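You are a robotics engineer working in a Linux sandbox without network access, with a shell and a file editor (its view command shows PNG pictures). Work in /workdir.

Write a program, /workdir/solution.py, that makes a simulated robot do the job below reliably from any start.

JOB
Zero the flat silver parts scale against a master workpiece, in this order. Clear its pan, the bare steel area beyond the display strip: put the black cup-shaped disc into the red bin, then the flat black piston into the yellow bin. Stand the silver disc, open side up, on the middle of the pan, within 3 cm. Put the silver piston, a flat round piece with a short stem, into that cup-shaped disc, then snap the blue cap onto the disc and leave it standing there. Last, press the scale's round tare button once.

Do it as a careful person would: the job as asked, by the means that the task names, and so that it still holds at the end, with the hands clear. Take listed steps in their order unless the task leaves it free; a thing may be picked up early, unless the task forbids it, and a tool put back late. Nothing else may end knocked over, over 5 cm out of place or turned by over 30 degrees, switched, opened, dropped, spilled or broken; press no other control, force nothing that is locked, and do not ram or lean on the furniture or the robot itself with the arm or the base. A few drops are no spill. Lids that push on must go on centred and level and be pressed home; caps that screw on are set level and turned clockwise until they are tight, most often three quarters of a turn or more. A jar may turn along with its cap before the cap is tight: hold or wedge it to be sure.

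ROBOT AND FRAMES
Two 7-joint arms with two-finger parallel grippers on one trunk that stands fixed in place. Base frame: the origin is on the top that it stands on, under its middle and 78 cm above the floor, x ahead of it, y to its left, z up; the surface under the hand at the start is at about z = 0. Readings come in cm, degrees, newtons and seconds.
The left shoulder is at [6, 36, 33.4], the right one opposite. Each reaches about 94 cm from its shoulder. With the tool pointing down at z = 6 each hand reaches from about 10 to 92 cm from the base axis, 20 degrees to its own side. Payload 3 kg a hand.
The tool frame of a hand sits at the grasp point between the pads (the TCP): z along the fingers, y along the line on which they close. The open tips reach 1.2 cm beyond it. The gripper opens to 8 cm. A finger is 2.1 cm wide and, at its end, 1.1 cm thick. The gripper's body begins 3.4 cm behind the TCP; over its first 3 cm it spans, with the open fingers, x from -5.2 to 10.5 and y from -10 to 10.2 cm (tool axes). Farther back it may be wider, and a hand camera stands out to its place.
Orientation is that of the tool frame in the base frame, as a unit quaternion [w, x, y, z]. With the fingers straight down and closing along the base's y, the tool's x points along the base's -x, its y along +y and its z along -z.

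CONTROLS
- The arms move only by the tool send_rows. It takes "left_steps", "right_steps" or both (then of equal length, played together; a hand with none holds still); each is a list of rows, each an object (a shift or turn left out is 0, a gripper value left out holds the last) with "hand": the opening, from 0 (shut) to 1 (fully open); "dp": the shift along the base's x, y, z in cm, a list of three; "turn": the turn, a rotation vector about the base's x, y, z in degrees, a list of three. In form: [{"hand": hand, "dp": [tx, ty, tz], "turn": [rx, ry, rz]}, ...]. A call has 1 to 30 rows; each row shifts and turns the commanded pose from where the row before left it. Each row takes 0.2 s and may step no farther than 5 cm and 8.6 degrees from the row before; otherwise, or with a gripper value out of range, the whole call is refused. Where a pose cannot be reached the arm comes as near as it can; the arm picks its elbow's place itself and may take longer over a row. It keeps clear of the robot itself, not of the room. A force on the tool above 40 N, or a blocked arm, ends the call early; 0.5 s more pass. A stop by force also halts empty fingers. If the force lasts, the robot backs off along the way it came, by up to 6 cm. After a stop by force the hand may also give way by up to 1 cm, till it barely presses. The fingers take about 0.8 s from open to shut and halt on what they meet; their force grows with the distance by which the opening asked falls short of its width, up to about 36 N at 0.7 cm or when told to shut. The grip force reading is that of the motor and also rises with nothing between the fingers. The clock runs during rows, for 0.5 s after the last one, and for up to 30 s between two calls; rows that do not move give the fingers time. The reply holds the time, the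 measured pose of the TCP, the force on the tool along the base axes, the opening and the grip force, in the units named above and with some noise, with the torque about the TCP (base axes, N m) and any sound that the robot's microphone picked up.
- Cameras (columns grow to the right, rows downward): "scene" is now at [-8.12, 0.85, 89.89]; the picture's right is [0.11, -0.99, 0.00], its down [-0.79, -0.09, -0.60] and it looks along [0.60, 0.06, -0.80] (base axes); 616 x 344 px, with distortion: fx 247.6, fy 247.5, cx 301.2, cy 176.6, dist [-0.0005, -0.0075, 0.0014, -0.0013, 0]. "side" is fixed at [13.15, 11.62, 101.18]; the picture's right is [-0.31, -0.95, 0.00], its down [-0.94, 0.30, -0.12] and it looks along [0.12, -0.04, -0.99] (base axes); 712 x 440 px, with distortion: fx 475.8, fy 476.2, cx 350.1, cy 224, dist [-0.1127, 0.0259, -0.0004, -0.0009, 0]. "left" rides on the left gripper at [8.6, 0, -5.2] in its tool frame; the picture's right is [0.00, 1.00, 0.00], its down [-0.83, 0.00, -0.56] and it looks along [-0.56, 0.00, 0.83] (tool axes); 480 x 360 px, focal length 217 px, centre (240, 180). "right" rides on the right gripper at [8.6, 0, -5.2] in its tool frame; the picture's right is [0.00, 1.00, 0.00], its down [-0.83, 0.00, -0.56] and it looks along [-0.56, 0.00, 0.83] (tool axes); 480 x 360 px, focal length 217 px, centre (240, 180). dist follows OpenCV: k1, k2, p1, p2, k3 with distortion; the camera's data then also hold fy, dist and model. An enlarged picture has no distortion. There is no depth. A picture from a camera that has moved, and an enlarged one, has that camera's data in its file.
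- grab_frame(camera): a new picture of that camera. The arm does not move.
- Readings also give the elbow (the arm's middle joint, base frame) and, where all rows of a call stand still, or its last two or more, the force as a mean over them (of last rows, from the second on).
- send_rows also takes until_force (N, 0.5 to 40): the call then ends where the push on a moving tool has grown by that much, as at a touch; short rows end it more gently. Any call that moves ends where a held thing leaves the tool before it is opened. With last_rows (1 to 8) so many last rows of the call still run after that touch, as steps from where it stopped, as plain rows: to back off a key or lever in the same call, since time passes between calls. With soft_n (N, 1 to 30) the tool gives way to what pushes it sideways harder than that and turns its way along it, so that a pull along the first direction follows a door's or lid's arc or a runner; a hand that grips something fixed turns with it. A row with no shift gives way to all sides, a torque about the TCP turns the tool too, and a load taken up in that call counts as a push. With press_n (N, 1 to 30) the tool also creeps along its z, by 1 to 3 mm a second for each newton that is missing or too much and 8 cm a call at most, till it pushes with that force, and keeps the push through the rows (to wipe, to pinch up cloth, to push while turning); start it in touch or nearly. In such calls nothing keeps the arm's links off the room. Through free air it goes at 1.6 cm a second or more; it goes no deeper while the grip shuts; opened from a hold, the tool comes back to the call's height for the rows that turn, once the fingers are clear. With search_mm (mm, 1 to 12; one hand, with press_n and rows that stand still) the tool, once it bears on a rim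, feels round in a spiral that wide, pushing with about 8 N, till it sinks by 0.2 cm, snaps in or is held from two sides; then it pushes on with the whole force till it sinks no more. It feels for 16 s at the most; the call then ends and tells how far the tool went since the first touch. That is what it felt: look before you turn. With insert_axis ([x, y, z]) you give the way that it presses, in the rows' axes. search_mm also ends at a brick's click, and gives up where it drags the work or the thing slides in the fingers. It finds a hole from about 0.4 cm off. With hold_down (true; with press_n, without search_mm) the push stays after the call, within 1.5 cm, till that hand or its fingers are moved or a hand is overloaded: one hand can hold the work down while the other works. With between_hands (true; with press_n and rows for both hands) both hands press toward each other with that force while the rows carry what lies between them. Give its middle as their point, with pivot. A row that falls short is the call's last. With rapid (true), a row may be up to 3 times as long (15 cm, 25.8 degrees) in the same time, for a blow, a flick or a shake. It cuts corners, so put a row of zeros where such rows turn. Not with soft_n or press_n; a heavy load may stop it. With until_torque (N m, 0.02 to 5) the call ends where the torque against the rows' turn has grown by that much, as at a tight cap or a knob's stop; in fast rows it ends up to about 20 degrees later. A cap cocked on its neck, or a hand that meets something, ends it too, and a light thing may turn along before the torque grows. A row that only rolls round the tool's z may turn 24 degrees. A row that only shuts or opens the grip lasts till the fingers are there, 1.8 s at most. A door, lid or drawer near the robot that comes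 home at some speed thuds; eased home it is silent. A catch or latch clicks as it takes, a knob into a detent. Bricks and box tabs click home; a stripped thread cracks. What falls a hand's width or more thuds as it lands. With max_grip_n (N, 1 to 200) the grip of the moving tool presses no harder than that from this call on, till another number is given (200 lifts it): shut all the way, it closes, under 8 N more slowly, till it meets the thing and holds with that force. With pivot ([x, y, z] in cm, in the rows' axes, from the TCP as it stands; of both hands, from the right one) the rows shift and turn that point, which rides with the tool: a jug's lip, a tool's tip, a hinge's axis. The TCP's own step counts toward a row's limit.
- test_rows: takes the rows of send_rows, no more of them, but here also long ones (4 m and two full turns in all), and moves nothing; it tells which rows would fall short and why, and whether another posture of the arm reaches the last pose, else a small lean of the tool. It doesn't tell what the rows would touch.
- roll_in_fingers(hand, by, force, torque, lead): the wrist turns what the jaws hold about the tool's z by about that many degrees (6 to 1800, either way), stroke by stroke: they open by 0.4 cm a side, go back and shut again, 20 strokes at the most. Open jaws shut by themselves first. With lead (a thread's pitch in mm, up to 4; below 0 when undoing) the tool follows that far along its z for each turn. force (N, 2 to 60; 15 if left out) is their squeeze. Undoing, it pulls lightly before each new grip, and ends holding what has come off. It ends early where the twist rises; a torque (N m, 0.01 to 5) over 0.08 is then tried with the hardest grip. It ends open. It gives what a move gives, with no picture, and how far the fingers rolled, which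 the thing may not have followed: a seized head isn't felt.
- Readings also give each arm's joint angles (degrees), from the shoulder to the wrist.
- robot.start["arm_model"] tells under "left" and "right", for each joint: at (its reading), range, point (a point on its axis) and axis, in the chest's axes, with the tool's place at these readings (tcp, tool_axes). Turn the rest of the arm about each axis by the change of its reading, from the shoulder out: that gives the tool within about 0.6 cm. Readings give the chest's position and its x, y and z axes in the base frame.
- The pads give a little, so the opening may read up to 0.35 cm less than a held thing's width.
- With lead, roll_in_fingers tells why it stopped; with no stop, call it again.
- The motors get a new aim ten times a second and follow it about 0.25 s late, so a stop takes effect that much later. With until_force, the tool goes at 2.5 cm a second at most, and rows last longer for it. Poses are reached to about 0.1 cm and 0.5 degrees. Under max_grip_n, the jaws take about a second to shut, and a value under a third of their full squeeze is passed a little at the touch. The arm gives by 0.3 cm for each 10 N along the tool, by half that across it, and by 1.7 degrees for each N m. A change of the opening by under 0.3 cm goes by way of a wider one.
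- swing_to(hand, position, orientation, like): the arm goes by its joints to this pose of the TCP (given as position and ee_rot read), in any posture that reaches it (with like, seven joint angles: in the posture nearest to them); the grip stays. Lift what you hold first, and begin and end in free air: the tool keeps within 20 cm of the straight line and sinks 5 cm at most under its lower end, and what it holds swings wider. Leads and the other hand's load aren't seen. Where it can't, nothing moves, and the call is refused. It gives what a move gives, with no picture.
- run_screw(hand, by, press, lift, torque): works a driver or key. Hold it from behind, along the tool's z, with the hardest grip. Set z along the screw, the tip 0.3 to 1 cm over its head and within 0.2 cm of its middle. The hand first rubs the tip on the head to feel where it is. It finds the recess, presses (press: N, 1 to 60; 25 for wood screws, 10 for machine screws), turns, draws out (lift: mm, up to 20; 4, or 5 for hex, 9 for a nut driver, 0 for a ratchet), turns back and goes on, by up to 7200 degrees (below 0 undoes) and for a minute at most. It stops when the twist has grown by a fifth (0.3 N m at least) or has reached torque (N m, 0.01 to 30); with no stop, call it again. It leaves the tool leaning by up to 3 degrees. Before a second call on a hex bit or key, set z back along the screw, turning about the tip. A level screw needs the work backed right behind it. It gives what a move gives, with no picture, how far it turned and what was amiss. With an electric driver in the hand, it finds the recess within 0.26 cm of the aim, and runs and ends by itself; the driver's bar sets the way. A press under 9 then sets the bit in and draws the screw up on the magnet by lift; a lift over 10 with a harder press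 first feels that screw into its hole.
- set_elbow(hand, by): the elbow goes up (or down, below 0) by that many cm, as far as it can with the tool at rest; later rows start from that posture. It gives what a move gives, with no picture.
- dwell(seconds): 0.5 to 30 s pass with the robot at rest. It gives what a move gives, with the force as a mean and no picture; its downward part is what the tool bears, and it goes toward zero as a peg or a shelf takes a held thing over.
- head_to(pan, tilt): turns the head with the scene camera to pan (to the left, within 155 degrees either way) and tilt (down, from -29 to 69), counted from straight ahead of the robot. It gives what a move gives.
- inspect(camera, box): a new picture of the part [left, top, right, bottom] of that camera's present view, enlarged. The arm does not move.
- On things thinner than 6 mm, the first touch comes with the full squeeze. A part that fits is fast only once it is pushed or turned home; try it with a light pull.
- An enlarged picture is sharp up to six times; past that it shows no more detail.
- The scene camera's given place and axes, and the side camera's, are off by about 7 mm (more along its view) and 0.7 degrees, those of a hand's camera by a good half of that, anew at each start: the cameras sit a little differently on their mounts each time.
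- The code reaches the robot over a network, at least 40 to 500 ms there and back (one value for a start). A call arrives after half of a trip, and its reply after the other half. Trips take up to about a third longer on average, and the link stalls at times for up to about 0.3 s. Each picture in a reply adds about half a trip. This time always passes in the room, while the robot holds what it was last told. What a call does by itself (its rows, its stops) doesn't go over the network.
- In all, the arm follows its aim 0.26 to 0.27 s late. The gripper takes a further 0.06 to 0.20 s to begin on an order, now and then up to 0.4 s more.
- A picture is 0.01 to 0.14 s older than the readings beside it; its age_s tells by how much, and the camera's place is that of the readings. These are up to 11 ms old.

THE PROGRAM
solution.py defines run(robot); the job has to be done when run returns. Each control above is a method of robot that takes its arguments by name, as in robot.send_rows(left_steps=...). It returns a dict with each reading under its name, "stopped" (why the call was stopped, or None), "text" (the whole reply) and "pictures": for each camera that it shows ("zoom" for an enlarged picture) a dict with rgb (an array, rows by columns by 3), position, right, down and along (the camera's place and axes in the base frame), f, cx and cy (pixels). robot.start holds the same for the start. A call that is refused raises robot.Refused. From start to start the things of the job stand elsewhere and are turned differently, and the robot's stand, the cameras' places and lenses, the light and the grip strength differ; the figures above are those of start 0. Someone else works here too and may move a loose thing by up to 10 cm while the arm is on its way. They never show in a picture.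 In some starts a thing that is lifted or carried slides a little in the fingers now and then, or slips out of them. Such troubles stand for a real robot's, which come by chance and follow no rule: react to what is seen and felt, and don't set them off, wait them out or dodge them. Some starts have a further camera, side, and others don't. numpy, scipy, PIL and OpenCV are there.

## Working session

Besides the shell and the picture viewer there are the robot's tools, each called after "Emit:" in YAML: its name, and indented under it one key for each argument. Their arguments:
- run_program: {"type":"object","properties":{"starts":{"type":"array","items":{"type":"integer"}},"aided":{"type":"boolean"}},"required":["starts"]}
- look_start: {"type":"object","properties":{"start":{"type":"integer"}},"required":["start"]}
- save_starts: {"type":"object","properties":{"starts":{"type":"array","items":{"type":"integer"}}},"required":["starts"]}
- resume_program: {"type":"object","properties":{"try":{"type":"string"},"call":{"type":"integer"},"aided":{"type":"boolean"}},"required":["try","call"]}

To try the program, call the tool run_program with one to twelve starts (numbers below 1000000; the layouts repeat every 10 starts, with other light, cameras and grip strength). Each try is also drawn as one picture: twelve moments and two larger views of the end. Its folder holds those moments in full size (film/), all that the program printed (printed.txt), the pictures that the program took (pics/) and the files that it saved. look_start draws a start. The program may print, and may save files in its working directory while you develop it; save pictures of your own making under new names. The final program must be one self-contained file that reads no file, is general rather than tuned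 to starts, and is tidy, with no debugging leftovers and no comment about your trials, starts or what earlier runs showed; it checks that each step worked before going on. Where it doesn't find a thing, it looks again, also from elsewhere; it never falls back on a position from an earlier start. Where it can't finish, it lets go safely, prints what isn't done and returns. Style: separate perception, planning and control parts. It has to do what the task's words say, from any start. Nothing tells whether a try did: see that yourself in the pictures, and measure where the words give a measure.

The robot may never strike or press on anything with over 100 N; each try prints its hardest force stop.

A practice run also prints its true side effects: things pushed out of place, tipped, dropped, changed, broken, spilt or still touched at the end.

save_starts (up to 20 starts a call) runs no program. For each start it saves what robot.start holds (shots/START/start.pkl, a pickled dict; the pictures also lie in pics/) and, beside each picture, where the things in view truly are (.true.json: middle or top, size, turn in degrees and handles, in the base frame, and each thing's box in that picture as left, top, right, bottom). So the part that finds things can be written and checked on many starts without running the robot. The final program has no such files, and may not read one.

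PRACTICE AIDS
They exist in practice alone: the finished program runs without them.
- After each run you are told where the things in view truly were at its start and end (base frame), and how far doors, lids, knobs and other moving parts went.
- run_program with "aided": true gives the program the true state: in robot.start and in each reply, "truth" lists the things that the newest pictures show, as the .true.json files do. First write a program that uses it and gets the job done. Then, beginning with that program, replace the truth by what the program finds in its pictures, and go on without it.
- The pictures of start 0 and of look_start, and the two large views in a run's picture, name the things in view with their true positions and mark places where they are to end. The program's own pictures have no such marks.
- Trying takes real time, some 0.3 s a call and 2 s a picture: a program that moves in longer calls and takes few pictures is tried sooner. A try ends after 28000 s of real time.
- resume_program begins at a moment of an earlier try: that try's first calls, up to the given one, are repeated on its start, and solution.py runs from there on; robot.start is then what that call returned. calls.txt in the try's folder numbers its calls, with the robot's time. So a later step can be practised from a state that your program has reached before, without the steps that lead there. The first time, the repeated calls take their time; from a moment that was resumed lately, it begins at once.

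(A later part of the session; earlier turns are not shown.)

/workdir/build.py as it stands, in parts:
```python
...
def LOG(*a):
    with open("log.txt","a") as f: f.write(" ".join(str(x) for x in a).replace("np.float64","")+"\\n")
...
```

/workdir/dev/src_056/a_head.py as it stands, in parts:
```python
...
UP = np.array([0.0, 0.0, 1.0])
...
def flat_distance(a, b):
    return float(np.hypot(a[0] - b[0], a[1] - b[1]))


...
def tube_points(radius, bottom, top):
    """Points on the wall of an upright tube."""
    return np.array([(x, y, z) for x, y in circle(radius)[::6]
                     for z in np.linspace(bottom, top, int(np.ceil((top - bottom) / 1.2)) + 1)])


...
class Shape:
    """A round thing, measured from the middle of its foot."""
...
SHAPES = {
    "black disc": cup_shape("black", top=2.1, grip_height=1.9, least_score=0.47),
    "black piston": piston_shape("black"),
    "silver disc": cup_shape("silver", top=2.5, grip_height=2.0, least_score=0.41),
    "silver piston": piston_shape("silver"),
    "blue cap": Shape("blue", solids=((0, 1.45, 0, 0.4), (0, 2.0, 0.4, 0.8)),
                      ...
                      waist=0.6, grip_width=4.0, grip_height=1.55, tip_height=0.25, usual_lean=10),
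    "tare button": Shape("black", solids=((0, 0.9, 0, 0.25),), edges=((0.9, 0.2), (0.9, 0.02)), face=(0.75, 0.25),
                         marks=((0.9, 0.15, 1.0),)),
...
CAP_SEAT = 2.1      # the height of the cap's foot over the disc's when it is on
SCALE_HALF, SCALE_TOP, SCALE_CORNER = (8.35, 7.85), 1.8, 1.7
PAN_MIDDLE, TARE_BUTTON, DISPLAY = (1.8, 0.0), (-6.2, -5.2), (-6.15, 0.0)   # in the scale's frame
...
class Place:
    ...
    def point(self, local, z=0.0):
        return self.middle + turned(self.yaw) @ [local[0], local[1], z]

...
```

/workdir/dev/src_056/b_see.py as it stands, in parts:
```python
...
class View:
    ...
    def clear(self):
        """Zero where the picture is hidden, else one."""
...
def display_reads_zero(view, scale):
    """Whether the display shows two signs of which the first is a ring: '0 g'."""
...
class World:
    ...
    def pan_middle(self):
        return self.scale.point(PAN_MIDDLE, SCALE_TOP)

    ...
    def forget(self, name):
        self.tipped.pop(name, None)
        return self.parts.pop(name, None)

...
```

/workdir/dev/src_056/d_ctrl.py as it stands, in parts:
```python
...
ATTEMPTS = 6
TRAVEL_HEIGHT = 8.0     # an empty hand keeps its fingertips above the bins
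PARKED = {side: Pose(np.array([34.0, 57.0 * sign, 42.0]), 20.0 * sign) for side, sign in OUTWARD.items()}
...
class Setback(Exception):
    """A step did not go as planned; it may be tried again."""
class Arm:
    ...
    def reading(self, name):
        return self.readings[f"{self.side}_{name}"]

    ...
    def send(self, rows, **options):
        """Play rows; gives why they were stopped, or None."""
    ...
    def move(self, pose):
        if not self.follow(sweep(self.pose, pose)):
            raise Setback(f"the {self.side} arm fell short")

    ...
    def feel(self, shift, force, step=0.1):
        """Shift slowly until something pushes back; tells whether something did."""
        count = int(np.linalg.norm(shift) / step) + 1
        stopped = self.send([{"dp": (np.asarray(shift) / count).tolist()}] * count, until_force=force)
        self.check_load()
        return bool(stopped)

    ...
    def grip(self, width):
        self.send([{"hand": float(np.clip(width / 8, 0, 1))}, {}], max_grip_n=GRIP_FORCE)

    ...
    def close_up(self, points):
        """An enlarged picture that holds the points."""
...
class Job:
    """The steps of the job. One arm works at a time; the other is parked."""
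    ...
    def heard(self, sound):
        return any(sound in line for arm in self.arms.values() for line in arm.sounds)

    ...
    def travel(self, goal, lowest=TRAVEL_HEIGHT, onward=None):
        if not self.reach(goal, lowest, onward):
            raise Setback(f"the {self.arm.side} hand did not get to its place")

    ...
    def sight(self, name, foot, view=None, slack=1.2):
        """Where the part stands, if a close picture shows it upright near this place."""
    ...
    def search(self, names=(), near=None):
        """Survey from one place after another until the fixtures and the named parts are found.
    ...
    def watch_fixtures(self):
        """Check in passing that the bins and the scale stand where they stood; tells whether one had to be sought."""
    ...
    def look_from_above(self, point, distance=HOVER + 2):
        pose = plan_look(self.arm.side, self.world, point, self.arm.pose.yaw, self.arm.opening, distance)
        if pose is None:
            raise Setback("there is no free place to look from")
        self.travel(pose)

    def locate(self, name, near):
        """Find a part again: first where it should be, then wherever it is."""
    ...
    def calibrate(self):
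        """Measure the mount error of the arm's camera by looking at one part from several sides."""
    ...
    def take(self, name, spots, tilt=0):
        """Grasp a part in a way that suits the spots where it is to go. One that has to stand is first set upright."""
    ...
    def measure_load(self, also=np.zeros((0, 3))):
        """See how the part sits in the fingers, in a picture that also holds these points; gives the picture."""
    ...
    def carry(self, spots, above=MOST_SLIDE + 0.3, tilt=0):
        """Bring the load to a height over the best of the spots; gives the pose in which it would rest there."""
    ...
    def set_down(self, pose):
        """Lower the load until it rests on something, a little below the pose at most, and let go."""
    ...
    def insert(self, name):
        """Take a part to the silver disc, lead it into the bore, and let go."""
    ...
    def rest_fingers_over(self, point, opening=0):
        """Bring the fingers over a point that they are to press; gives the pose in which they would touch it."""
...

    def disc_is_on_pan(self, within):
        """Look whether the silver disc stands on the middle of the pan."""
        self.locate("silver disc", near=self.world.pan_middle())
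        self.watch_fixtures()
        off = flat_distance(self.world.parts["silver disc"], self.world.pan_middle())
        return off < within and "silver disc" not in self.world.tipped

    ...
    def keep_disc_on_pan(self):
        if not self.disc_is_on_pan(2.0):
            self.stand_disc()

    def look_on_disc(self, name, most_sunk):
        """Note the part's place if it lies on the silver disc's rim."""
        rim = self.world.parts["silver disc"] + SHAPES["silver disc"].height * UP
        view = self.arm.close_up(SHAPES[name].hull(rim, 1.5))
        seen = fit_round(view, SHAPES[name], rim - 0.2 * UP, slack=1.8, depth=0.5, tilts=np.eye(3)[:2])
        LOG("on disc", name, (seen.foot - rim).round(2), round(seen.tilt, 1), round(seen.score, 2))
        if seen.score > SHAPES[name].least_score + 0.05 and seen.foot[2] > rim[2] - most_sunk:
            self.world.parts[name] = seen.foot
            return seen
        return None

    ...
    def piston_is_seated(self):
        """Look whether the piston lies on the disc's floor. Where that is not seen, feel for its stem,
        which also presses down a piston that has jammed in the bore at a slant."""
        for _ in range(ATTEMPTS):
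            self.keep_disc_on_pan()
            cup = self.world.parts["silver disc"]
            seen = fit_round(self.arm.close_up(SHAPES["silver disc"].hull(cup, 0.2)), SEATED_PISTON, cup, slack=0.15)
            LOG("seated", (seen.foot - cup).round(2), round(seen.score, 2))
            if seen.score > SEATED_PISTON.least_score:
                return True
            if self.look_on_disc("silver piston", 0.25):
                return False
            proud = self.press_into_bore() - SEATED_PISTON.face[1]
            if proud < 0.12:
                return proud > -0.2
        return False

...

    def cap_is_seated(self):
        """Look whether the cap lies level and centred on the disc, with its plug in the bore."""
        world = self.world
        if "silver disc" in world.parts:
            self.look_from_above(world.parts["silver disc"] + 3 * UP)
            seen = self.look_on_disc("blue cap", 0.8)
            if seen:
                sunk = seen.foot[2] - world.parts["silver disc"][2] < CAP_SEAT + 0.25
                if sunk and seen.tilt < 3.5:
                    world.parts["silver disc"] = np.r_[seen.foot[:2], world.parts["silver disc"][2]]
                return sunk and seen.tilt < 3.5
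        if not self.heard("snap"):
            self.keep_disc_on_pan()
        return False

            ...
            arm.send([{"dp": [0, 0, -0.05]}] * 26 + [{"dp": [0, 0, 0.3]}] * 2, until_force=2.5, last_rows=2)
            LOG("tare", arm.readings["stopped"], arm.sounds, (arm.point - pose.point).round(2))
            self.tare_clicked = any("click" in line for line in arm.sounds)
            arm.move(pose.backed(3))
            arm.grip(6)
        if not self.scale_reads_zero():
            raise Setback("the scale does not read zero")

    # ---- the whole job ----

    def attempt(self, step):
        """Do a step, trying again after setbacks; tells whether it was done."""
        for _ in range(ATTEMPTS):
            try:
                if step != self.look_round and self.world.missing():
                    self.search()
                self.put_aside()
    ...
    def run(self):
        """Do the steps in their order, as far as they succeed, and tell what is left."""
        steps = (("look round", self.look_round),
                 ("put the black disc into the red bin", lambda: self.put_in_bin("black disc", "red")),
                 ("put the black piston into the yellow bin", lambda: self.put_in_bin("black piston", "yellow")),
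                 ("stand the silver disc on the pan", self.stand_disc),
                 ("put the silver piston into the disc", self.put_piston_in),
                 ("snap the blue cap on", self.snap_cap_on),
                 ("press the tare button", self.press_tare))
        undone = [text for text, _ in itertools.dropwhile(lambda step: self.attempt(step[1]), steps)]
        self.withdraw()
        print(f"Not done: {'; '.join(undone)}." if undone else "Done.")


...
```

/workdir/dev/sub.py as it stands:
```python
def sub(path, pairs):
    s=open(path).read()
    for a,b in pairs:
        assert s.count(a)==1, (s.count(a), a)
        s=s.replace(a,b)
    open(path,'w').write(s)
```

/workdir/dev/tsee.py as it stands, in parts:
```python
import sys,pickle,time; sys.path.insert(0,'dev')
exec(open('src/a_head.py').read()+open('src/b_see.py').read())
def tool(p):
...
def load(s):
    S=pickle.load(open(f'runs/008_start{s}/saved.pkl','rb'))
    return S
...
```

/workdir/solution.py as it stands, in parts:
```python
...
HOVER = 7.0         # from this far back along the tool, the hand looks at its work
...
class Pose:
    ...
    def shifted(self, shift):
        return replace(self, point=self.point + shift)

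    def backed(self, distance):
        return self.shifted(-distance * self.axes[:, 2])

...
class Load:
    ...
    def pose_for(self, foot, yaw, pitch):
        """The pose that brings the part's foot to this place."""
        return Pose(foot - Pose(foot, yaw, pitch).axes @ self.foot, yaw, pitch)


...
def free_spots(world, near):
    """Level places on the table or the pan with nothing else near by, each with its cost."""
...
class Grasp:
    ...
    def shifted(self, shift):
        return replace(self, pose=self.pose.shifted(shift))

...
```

```bash
cd /workdir && sed -n 300,540p src/b_see.py; cat build.py dev/lint.py
```

```text
        across = view.axes[:, :2] @ [columns[j], rows[i]] / scale
        seen = (ray + across) * ray[2] / (ray + across)[2] if depth == 0 else (ray + across) * (1 + stretch)
        found.append((scores[i, j] - 0.1 * len(points), foot + seen - ray))
    return sorted(found, key=lambda item: -item[0])[:3]


def fit_round(view, shape, foot, axis=UP, slack=1.0, depth=0.0, tilts=()):
    """Fit the shape's edges to a close picture, starting within `slack` of `foot`. Without `depth`
    it keeps its height. It may turn about the axes in `tilts`."""
    foot, frame = np.asarray(foot, float), frame_about(axis)
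    ray = foot + shape.face[1] * frame[:, 2] - view.origin
    shifts = frame_about(ray).T * [[1], [1], [0.5 * np.linalg.norm(ray) / shape.radius]] if depth else np.eye(3)[:2]
    tilts = np.array(tilts, float).reshape(-1, 3) / shape.radius
    blurs = (0.024, 0.013)
    fields = [edge_field(view.rgb, max(blur * view.pixels_per_cm(foot), 0.8)) for blur in blurs]

    def refine(start):
        def posed(values):
            axes = Rotation.from_rotvec(values[len(shifts):] @ tilts).as_matrix() @ frame
            return start + values[:len(shifts)] @ shifts + shape.face[1] * (frame - axes)[:, 2], axes

        def misfit(values):
            pixels, normals = edge_pixels(view, points, tangents, *posed(values))
            edges = cv2.remap(field, pixels[None].astype(np.float32), None, cv2.INTER_LINEAR)[0]
            return -np.mean(edges[:, 0] * normals.real + edges[:, 1] * normals.imag)

        best = np.zeros(len(shifts) + len(tilts))
        for blur, field in zip(blurs, fields):
            points, tangents = visible_edges(view, shape, *posed(best))
            if len(points) < 40:
                return Sighting(foot, axis, 0.0)
            best = descend(misfit, best, np.full(len(best), blur), 0.002).x
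        place, axes = posed(best)
        return Sighting(place, axes[:, 2], -misfit(best))

    if len(visible_edges(view, shape, foot, frame)[0]) < 40:
        return Sighting(foot, axis, 0.0)
    starts = rough_places(view, shape, foot, frame, slack, depth)
    return max((refine(start) for _, start in starts), key=lambda seen: seen.score)


def rough_poses(view, shape, place, slack):
    """The best few unlike guesses, as (foot, axis), at how a shape lies within `slack` of a place."""
    coarse, guesses, unlike = view.coarsened(place, 12), [], []
    for tilt in np.radians(np.arange(0, 181, 12)):
        for heading in np.linspace(0, 2 * np.pi, int(30 * np.sin(tilt)) + 1, endpoint=False):
            axis = np.array([np.sin(tilt) * np.cos(heading), np.sin(tilt) * np.sin(heading), np.cos(tilt)])
            support, foot = rough_places(coarse, shape, shape.lying_foot(place, axis), frame_about(axis), slack, 0)[0]
            guesses.append((support, foot, axis))
    for _, foot, axis in sorted(guesses, key=lambda guess: -guess[0]):
        if len(unlike) < 6 and all(axis @ other < 0.95 for _, other in unlike):
            unlike.append((foot, axis))
    return unlike


def fit_any_way(views, shape, place, slack):
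    """Fit a shape that lies near a place, whichever way up, so that it explains most edges in all the views.
    The sighting's foot is the place under its waist, and its score that of the view that shows it least."""
    def fit(view, pixels_per_cm, place, axis):
        foot, tilts = shape.lying_foot(place, axis), frame_about(axis).T[:2]
        seen = fit_round(view.coarsened(foot, pixels_per_cm), shape, foot, axis, slack=0.3, tilts=tilts)
        return replace(seen, foot=np.r_[(seen.foot + shape.waist * seen.axis)[:2], place[2]])

    def edges(view, seen):
        return len(visible_edges(view, shape, shape.lying_foot(seen.foot, seen.axis), frame_about(seen.axis))[0])

    results = []
    for first in views:
        for foot, axis in rough_poses(first, shape, place, slack):
            seen = Sighting(np.r_[(foot + shape.waist * axis)[:2], place[2]], axis, 0.0)
            for pixels_per_cm in (12, 20, 30):
                seen = fit(first, pixels_per_cm, seen.foot, seen.axis)
            fits = [fit(view, 30, seen.foot, seen.axis) for view in views]
            support = sum((each.score - 0.2) * edges(view, each) for view, each in zip(views, fits))
            results.append((support, replace(seen, score=min(each.score for each in fits))))
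    return max(results, key=lambda result: result[0])[1]


def settled(view, shape, sighting, floor):
    """The sighting's foot, slid along the line of sight until it stands on the level `floor`."""
    ray = sighting.foot + shape.face[1] * UP - view.origin
    return sighting.foot + ray * (floor - sighting.foot[2]) / ray[2]


def has_its_colour(view, shape, foot):
    """Whether the upper face of the thing there has the shape's colour. Against the shiny pan,
    black and silver cannot be told apart."""
    def ring(radius, z):
        return foot + np.column_stack([circle(radius), np.full(120, z)])

    face, around, brightness = ring(*shape.face), ring(shape.radius + 0.9, 0), view.rgb.max(-1)
    if np.median(view.sample(brightness, face)) < 0.68 * np.median(view.sample(brightness, around)):
        colour = "black"
    else:
        colour = "blue" if view.sample(colour_mask(view.rgb, "blue"), face).mean() > 0.7 else "silver"
    return colour == shape.colour or (foot[2] > 0 and shape.colour != "blue")


def fit_mount(looks, height):
    """A hand camera's mount error from looks at one still point of known height.
    Each look is the picture and the point in the camera's axes. Also gives each look's misfit."""
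    def misfits(values):
        errors = []
        for picture, seen in looks:
            view = View(picture, values[:6])
            error = (np.r_[values[6:], height] - view.origin) @ view.axes - seen
            errors.append(error @ frame_about(seen) * [1, 1, 0.1])
        return np.array(errors)

    first = View(looks[0][0])
    prior = 0.01 / np.array([0.5, 0.5, 0.5, 0.008, 0.008, 0.008])
    fit = least_squares(lambda values: np.r_[misfits(values).ravel(), values[:6] * prior],
                        np.r_[np.zeros(6), (first.origin + first.axes @ looks[0][1])[:2]],
                        loss="soft_l1", f_scale=0.015, x_scale=[1, 1, 1, 0.05, 0.05, 0.05, 1, 1])
    return fit.x[:6], np.linalg.norm(misfits(fit.x), axis=1)


def display_reads_zero(view, scale):
    """Whether the display shows two signs of which the first is a ring: '0 g'."""
    grid = Grid(DISPLAY, np.subtract(DISPLAY_HALF, 0.2), 0.025)
    points = grid.points(SCALE_TOP)[::-1, ::-1] @ turned(scale.yaw).T + scale.middle
    grey = view.sample(cv2.cvtColor(view.rgb, cv2.COLOR_RGB2GRAY), points)
    shade = cv2.morphologyEx(cv2.GaussianBlur(grey, (0, 0), 1), cv2.MORPH_BLACKHAT, np.ones((21, 21)))
    _, ink = cv2.threshold(shade, 0, 255, cv2.THRESH_OTSU)
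    contours, links = cv2.findContours(ink, cv2.RETR_CCOMP, cv2.CHAIN_APPROX_SIMPLE)
    boxes = [cv2.boundingRect(contour) for contour in contours]
    signs = sorted((box[0], k) for k, box in enumerate(boxes) if links[0, k, 3] < 0 and box[3] * grid.step > 0.8)
    if len(signs) != 2:
        return False
    first = signs[0][1]
    return any(links[0, k, 3] == first and box[3] > 0.55 * boxes[first][3] for k, box in enumerate(boxes))


class World:
    """What has been seen so far."""

    def __init__(self):
        self.scale = None
        self.pallet = None
        self.bins = {}          # colour: Place
        self.parts = {}         # name: its foot or, if it has tipped, the place under its waist
        self.tipped = {}        # name: axis
        self.unreached = []     # (side, pose) where an arm has fallen short
        self.taken = []         # places where something unseen stands
        self.misleading = []    # camera places from which a fixture wrongly seemed to have moved

    def floor(self, points):
        """The height of what a thing would stand on there."""
        return SCALE_TOP * self.scale.covers(points, SCALE_HALF) + BIN_FLOOR * self.in_bins(points)

    def in_bins(self, points):
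        return np.any([place.covers(points, BIN_HALF) for place in self.bins.values()], axis=0)

    def pan_middle(self):
        return self.scale.point(PAN_MIDDLE, SCALE_TOP)

    def parts_at(self, point):
        """The parts that stand on, under or over a point."""
        return [name for name, foot in self.parts.items() if flat_distance(foot, point) < SHAPES[name].radius]

    def screens(self, foot, eye):
        """Point sets round what stands between an eye and the part at this place."""
        things = [SHAPES[name].hull(other) for name, other in self.parts.items() if name not in self.parts_at(foot)]
        if foot[2] < SCALE_TOP / 2:
            things.append(np.array([self.scale.point(p, SCALE_TOP) for p in oblong(SCALE_HALF, SCALE_CORNER)[::10]]))
        toward = (eye - foot) * [1, 1, 0] / flat_distance(eye, foot) ** 2
        things = [points[np.abs((points - foot) @ toward - 0.45) < 0.45] for points in things]
        return [points for points in things if len(points) > 2]

    def fixtures(self):
        return {"scale": self.scale, "conveyor": self.pallet,
                "red bin": self.bins.get("red"), "yellow bin": self.bins.get("yellow")}

    def missing(self):
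        return [name for name, place in self.fixtures().items() if place is None]

    def note_fixtures(self, views, centre):
        """Take the scale, the pallet and the bins from a survey, as far as it shows them well."""
        scale, score = find_scale(views, centre, 26)
        if score > (0.55 if self.scale else 0.45):
            self.scale = scale
        if not self.pallet:
            pallet, score = find_pallet(views, (centre[0] + 10, centre[1]), (26, 34))
            LOG("pallet", pallet, round(score, 2))
            self.pallet = pallet if score > 0.36 else None
        for colour in ("red", "yellow"):
            place, share = find_bin(views[0], colour, centre, (30, 50))
            if share > (0.95 if colour in self.bins else 0.8):
                self.bins[colour] = place

    def follow_bins(self, view):
        """Keep up with the bins in a passing view. Gives the colours of those that have left their place."""
        gone = []
        for colour, old in self.bins.items():
            grid = Grid(old.middle, 9, 0.4)
            there = level_colour(view, grid, colour, (0.0, BIN_LOW_END))[old.covers(grid.points(), BIN_HALF, -1.2)]
            if np.mean(there != 0) > 0.15:
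                place, share = find_bin(view, colour, old.middle, 21)
                LOG("follow", colour, place, round(share, 2), np.mean(there < 0).round(2))
                if share > 0.9 and flat_distance(view.origin, place.middle) < view.origin[2]:
                    self.bins[colour] = place
                elif np.mean(there < 0) > 0.2:
                    gone.append(colour)
        return gone

    def follow_scale(self, view):
        """Keep up with the scale in a passing view; tells whether it seems to have left its place."""
        old = self.scale
        there, score_there = find_scale([view], old.middle, 0.6, [old.yaw])
        _, score = find_scale([view], old.middle, 12, old.yaw + np.arange(-24, 25, 4))
        LOG("scale", there, round(score_there, 2), round(score, 2))
        if score_there > 0.5:
            self.scale = there
        return score > max(score_there + 0.06, 0.3)

    def forget(self, name):
        self.tipped.pop(name, None)
        return self.parts.pop(name, None)

    def candidates(self, views, name, shape, centre):
        """Places where a survey seems to show the part in this shape, the likeliest first."""
        grid, pan, found = Grid(centre, (25, 33), 0.1), Grid(self.scale.middle, 12, 0.1), []
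        for area, floor in ((grid, 0.0), (pan, SCALE_TOP)):
            if floor and shape.colour != "black" and not {"black disc", "black piston"} <= set(self.parts):
                continue
            points = area.points()
            scores = round_scores(views, shape, area, floor) - 0.2 * self.in_bins(points)
            scores[self.scale.covers(points, SCALE_HALF) != bool(floor)] = -1
            others = {**self.parts, "tare button": self.scale.point(TARE_BUTTON)}
            for other, foot in others.items():
                if other != name:
                    scores[np.linalg.norm((points - foot)[..., :2], axis=-1) < SHAPES[other].radius + 0.6] = -1
            bonus = 0.15 * (shape.colour == "black" and floor > 0)
            found += [(score + bonus, np.array([x, y, floor])) for score, x, y in peaks(area, scores, 0.36)]
        return [foot for _, foot in sorted(found, key=lambda item: -item[0])]


import re,sys
s=''.join(open('/workdir/src/'+f).read() for f in ('a_head.py','b_see.py','c_plan.py','d_ctrl.py'))
if 'final' in sys.argv:
    s=re.sub(r'^ *LOG\(.*\n','',s,flags=re.M); s=re.sub(r'^.*# LOG\n\n?','',s,flags=re.M)
else:
    s+='''

def LOG(*a):
    with open("log.txt","a") as f: f.write(" ".join(str(x) for x in a).replace("np.float64","")+"\\n")
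def DUMP(*a):
    import pickle
    with open("dump.pkl","ab") as f: pickle.dump(a,f)
def run(robot):
    for side in SHOULDERS:
        if side not in robot.start["pictures"]: robot.start["pictures"][side]=robot.grab_frame(camera=side)["pictures"][side]
    Job(robot).run()
'''
    if 'extra' in sys.argv: s+=open('/workdir/src/z_extra.py').read()
open('/workdir/solution.py','w').write(s)
import ast,sys,re
src=open(sys.argv[1]).read(); T=ast.parse(src)
for n,l in enumerate(src.splitlines(),1):
    if len(l)>120: print('long',n,len(l))
    if l!=l.rstrip(): print('trail',n)
for f in ast.walk(T):
    if isinstance(f,ast.FunctionDef):
        st={x.id for x in ast.walk(f) if isinstance(x,ast.Name) and isinstance(x.ctx,ast.Store)}|{a.arg for a in f.args.args}
        ld={x.id for x in ast.walk(f) if isinstance(x,ast.Name) and isinstance(x.ctx,ast.Load)}
        u=st-ld-{'_','self'}
        if u: print('unused local',f.name,u)
words=re.findall(r'\w+',src)
for x in ast.walk(T):
    if isinstance(x,(ast.FunctionDef,ast.ClassDef)) and words.count(x.name)<2 and not x.name.startswith('__'): print('unused def',x.name)
    if isinstance(x,ast.Name) and isinstance(x.ctx,ast.Store) and x.id.isupper() and words.count(x.id)<2: print('unused const',x.id)
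    if isinstance(x,ast.Attribute) and isinstance(x.ctx,ast.Store):
        if not any(isinstance(y,ast.Attribute) and y.attr==x.attr and isinstance(y.ctx,ast.Load) for y in ast.walk(T)): print('unused attr',x.attr)
    if isinstance(x,ast.AnnAssign) and words.count(x.target.id)<2: print('unused field',x.target.id)
print('no docstring:',[f.name for f in ast.walk(T) if isinstance(f,(ast.FunctionDef,ast.ClassDef)) and not ast.get_docstring(f) and f.end_lineno-f.lineno>5])
if re.search(r'\n\n\n\n',src): print('blank lines')
```

```bash
cd /workdir && cat dev/sub.py && cat > /tmp/edit.py <<'EOF'
exec(open('dev/sub.py').read())
sub('src/a_head.py', [('''    "tare button": Shape("black",''', '''    "capped disc": Shape("blue", solids=((0, 2.0, 0, 2.9),),
                         edges=((1.935, 2.9), (1.995, 2.835), (2.0, 2.58), (0.45, 2.9)),
                         face=(1.2, 2.9), marks=((1.98, 2.85, 1.0),), underside=((1.935, 0), (1.995, 0.07)),
                         waist=1.45, grip_width=4.0, grip_height=2.0, tip_height=0.7),
    "tare button": Shape("black",''')])
sub('src/b_see.py', [('''    def candidates(self, views, name, shape, centre):''', '''    def join_parts(self):
        """From now on the silver disc, the piston in it and the cap on it are one thing."""
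        if "silver disc" in self.parts:
            self.parts["capped disc"] = self.parts["silver disc"]
        for name in ("silver disc", "silver piston", "blue cap"):
            self.forget(name)

    def candidates(self, views, name, shape, centre):''')])
s = open('src/d_ctrl.py').read()
a, b = s.index('    def disc_is_on_pan(self, within):'), s.index('    def look_on_disc(self')
s = s[:a] + '''    def is_on_pan(self, name, within):
        """Look whether the part stands on the middle of the pan."""
        self.locate(name, near=self.world.pan_middle())
        self.watch_fixtures()
        off = flat_distance(self.world.parts[name], self.world.pan_middle())
        LOG("on pan", name, round(off, 2))
        return off < within and name not in self.world.tipped

    def stand_on_pan(self, name):
        """Stand the part on the middle of the pan, and look that it is there."""
        world = self.world

        def spots():
            return [(0.0, world.pan_middle())]

        self.take(name, spots)
        for _ in range(ATTEMPTS):
            pose = self.carry(spots())
            self.measure_load()
            if not self.watch_fixtures() and abs(self.arm.load.upright_pitch - pose.pitch) < 6:
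                self.set_down(self.arm.load.pose_for(world.pan_middle(), pose.yaw, pose.pitch))
                if self.is_on_pan(name, 1.5):
                    return
                break
        raise Setback(f"the {name} is not on the middle of the pan")

    def keep_on_pan(self, name):
        if not self.is_on_pan(name, MOST_OFF_MIDDLE[name]):
            self.stand_on_pan(name)

''' + s[b:]
a, b = s.index('    def cap_is_seated(self):'), s.index('    # ---- the whole job ----')
s = s[:a] + '''    def cap_lies_flat(self):
        """Look whether the cap lies level and centred on the disc, with its plug in the bore."""
        world = self.world
        if "silver disc" in world.parts:
            self.look_from_above(world.parts["silver disc"] + 3 * UP)
            seen = self.look_on_disc("blue cap", 0.8)
            if seen:
                sunk = seen.foot[2] - world.parts["silver disc"][2] < CAP_SEAT + 0.25
                if sunk and seen.tilt < 3.5:
                    world.parts["silver disc"] = np.r_[seen.foot[:2], world.parts["silver disc"][2]]
                return sunk and seen.tilt < 3.5
        if not self.heard("snap"):
            self.keep_on_pan("silver disc")
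        return False

    def lay_cap_on(self):
        """Lay the cap on the disc, unless it already lies there, and check it."""
        name, world = "blue cap", self.world
        untouched = {name, "silver disc"} <= set(world.parts) and world.parts[name][2] < CAP_SEAT
        if untouched or not self.cap_lies_flat():
            self.insert(name)
            if not self.cap_lies_flat():
                raise Setback("the blue cap does not lie flat on the disc")

    def press_cap(self):
        """Press the cap with the shut fingers till it is heard to snap."""
        pose = self.rest_fingers_over(self.world.parts["silver disc"] + SHAPES["capped disc"].height * UP)
        arm = self.arm
        arm.grip(0)
        arm.move(pose.shifted(0.6 * UP))
        for force in (16, 24, 32):
            if not arm.feel(-2.0 * UP, force) or self.heard("snap"):
                break
        LOG("pressed", force, (arm.point - pose.point).round(2), arm.reading("wrist_force"), arm.sounds)
        arm.move(pose.backed(3))
        arm.grip(5)
        if not self.heard("snap"):
            raise Setback("the blue cap has not snapped on")

    def snap_cap_on(self):
        """Snap the cap onto the disc, and look that the two stand on the middle of the pan."""
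        if not self.heard("snap"):
            self.lay_cap_on()
            self.press_cap()
        self.world.join_parts()
        self.keep_on_pan("capped disc")

    def click_tare(self):
        """Press the tare button in one light stroke, and listen for its click."""
        world, name = self.world, "tare button"
        button = world.scale.point(TARE_BUTTON, SCALE_TOP)
        pose = self.rest_fingers_over(button + SHAPES[name].height * UP)
        if self.arm.mount is None:
            self.calibrate()
            self.travel(pose.backed(HOVER))
        arm, foot = self.arm, self.sight(name, button)
        if foot is None:
            world.scale = None
            self.search()
            self.keep_on_pan("capped disc")
            raise Setback("the tare button is not where it was seen")
        pose = pose.shifted(foot - button)
        arm.grip(0)
        arm.move(pose.shifted(1.2 * UP))
        arm.move(pose.shifted(0.6 * UP))
        arm.sounds.clear()
        arm.send([{"dp": [0, 0, -0.05]}] * 26 + [{"dp": [0, 0, 0.3]}] * 2, until_force=2.5, last_rows=2)
        LOG("tare", arm.readings["stopped"], arm.sounds, (arm.point - pose.point).round(2))
        self.tare_clicked = any("click" in line for line in arm.sounds)
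        arm.move(pose.backed(3))
        arm.grip(6)

    def scale_reads_zero(self):
        display = self.world.scale.point(DISPLAY, SCALE_TOP)
        self.look_from_above(display, distance=12)
        self.watch_fixtures()
        return display_reads_zero(self.arm.close_up(display + tube_points(4, 0, 0)), self.world.scale)

    def tare(self):
        """Press the tare button, never again once it has clicked; then look at the pan and the display."""
        if not self.tare_clicked:
            self.click_tare()
        self.keep_on_pan("capped disc")
        if not self.scale_reads_zero():
            raise Setback("the scale does not read zero")

''' + s[b:]
open('src/d_ctrl.py', 'w').write(s)
sub('src/d_ctrl.py', [
 ('            self.keep_disc_on_pan()\n', '            self.keep_on_pan("silver disc")\n'),
 ('on the pan", self.stand_disc)', 'on the pan", lambda: self.stand_on_pan("silver disc"))'),
 ('self.press_tare))', 'self.tare))'),
 ('TRAVEL_HEIGHT = 8.0 ', 'MOST_OFF_MIDDLE = {"silver disc": 2.0, "capped disc": 2.6}      # farther off, it is stood on the pan anew\nTRAVEL_HEIGHT = 8.0 '),
])
EOF
python /tmp/edit.py && grep -n "keep_disc\|stand_disc\|cap_is_seated\|press_tare\|disc_is_on" src/*.py; cat > src/z_extra.py <<'EOF'

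_join = Job.snap_cap_on
_moved = []
def displace(self):
    w = self.world; old = w.parts["capped disc"].copy()
    rng = np.random.default_rng(int(1000 * abs(self.arm.robot.start["pictures"]["scene"]["position"][0])))
    far = [(rng.random(), p) for _, p in free_spots(w, w.pan_middle()) if 3.5 < flat_distance(p, old) < 14]
    on = [s for s in far if s[1][2] > 0]; off = [s for s in far if s[1][2] == 0]
    pick = on if (rng.random() < 0.35 and on) else (off or on)
    spots = [(3 * c, p) for c, p in pick]
    self.take("capped disc", lambda: spots)
    self.set_down(self.carry(spots))
    LOG("DISPLACED", old.round(1), w.parts["capped disc"].round(1)); print("DISPLACED", old.round(1), w.parts["capped disc"].round(1))
    w.parts["capped disc"] = old
_keep = Job.keep_on_pan
def keep_on_pan(self, name):
    late = int(100 * abs(self.arm.robot.start["pictures"]["scene"]["position"][1])) % 2
    if name == "capped disc" and not _moved and (self.tare_clicked or not late):
        _moved.append(1); print("after tare" if late else "before tare"); displace(self)
    _keep(self, name)
Job.keep_on_pan = keep_on_pan
EOF
python build.py extra && python -c "import ast;ast.parse(open('solution.py').read())"
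```

```text
def sub(path, pairs):
    s=open(path).read()
    for a,b in pairs:
        assert s.count(a)==1, (s.count(a), a)
        s=s.replace(a,b)
    open(path,'w').write(s)
```

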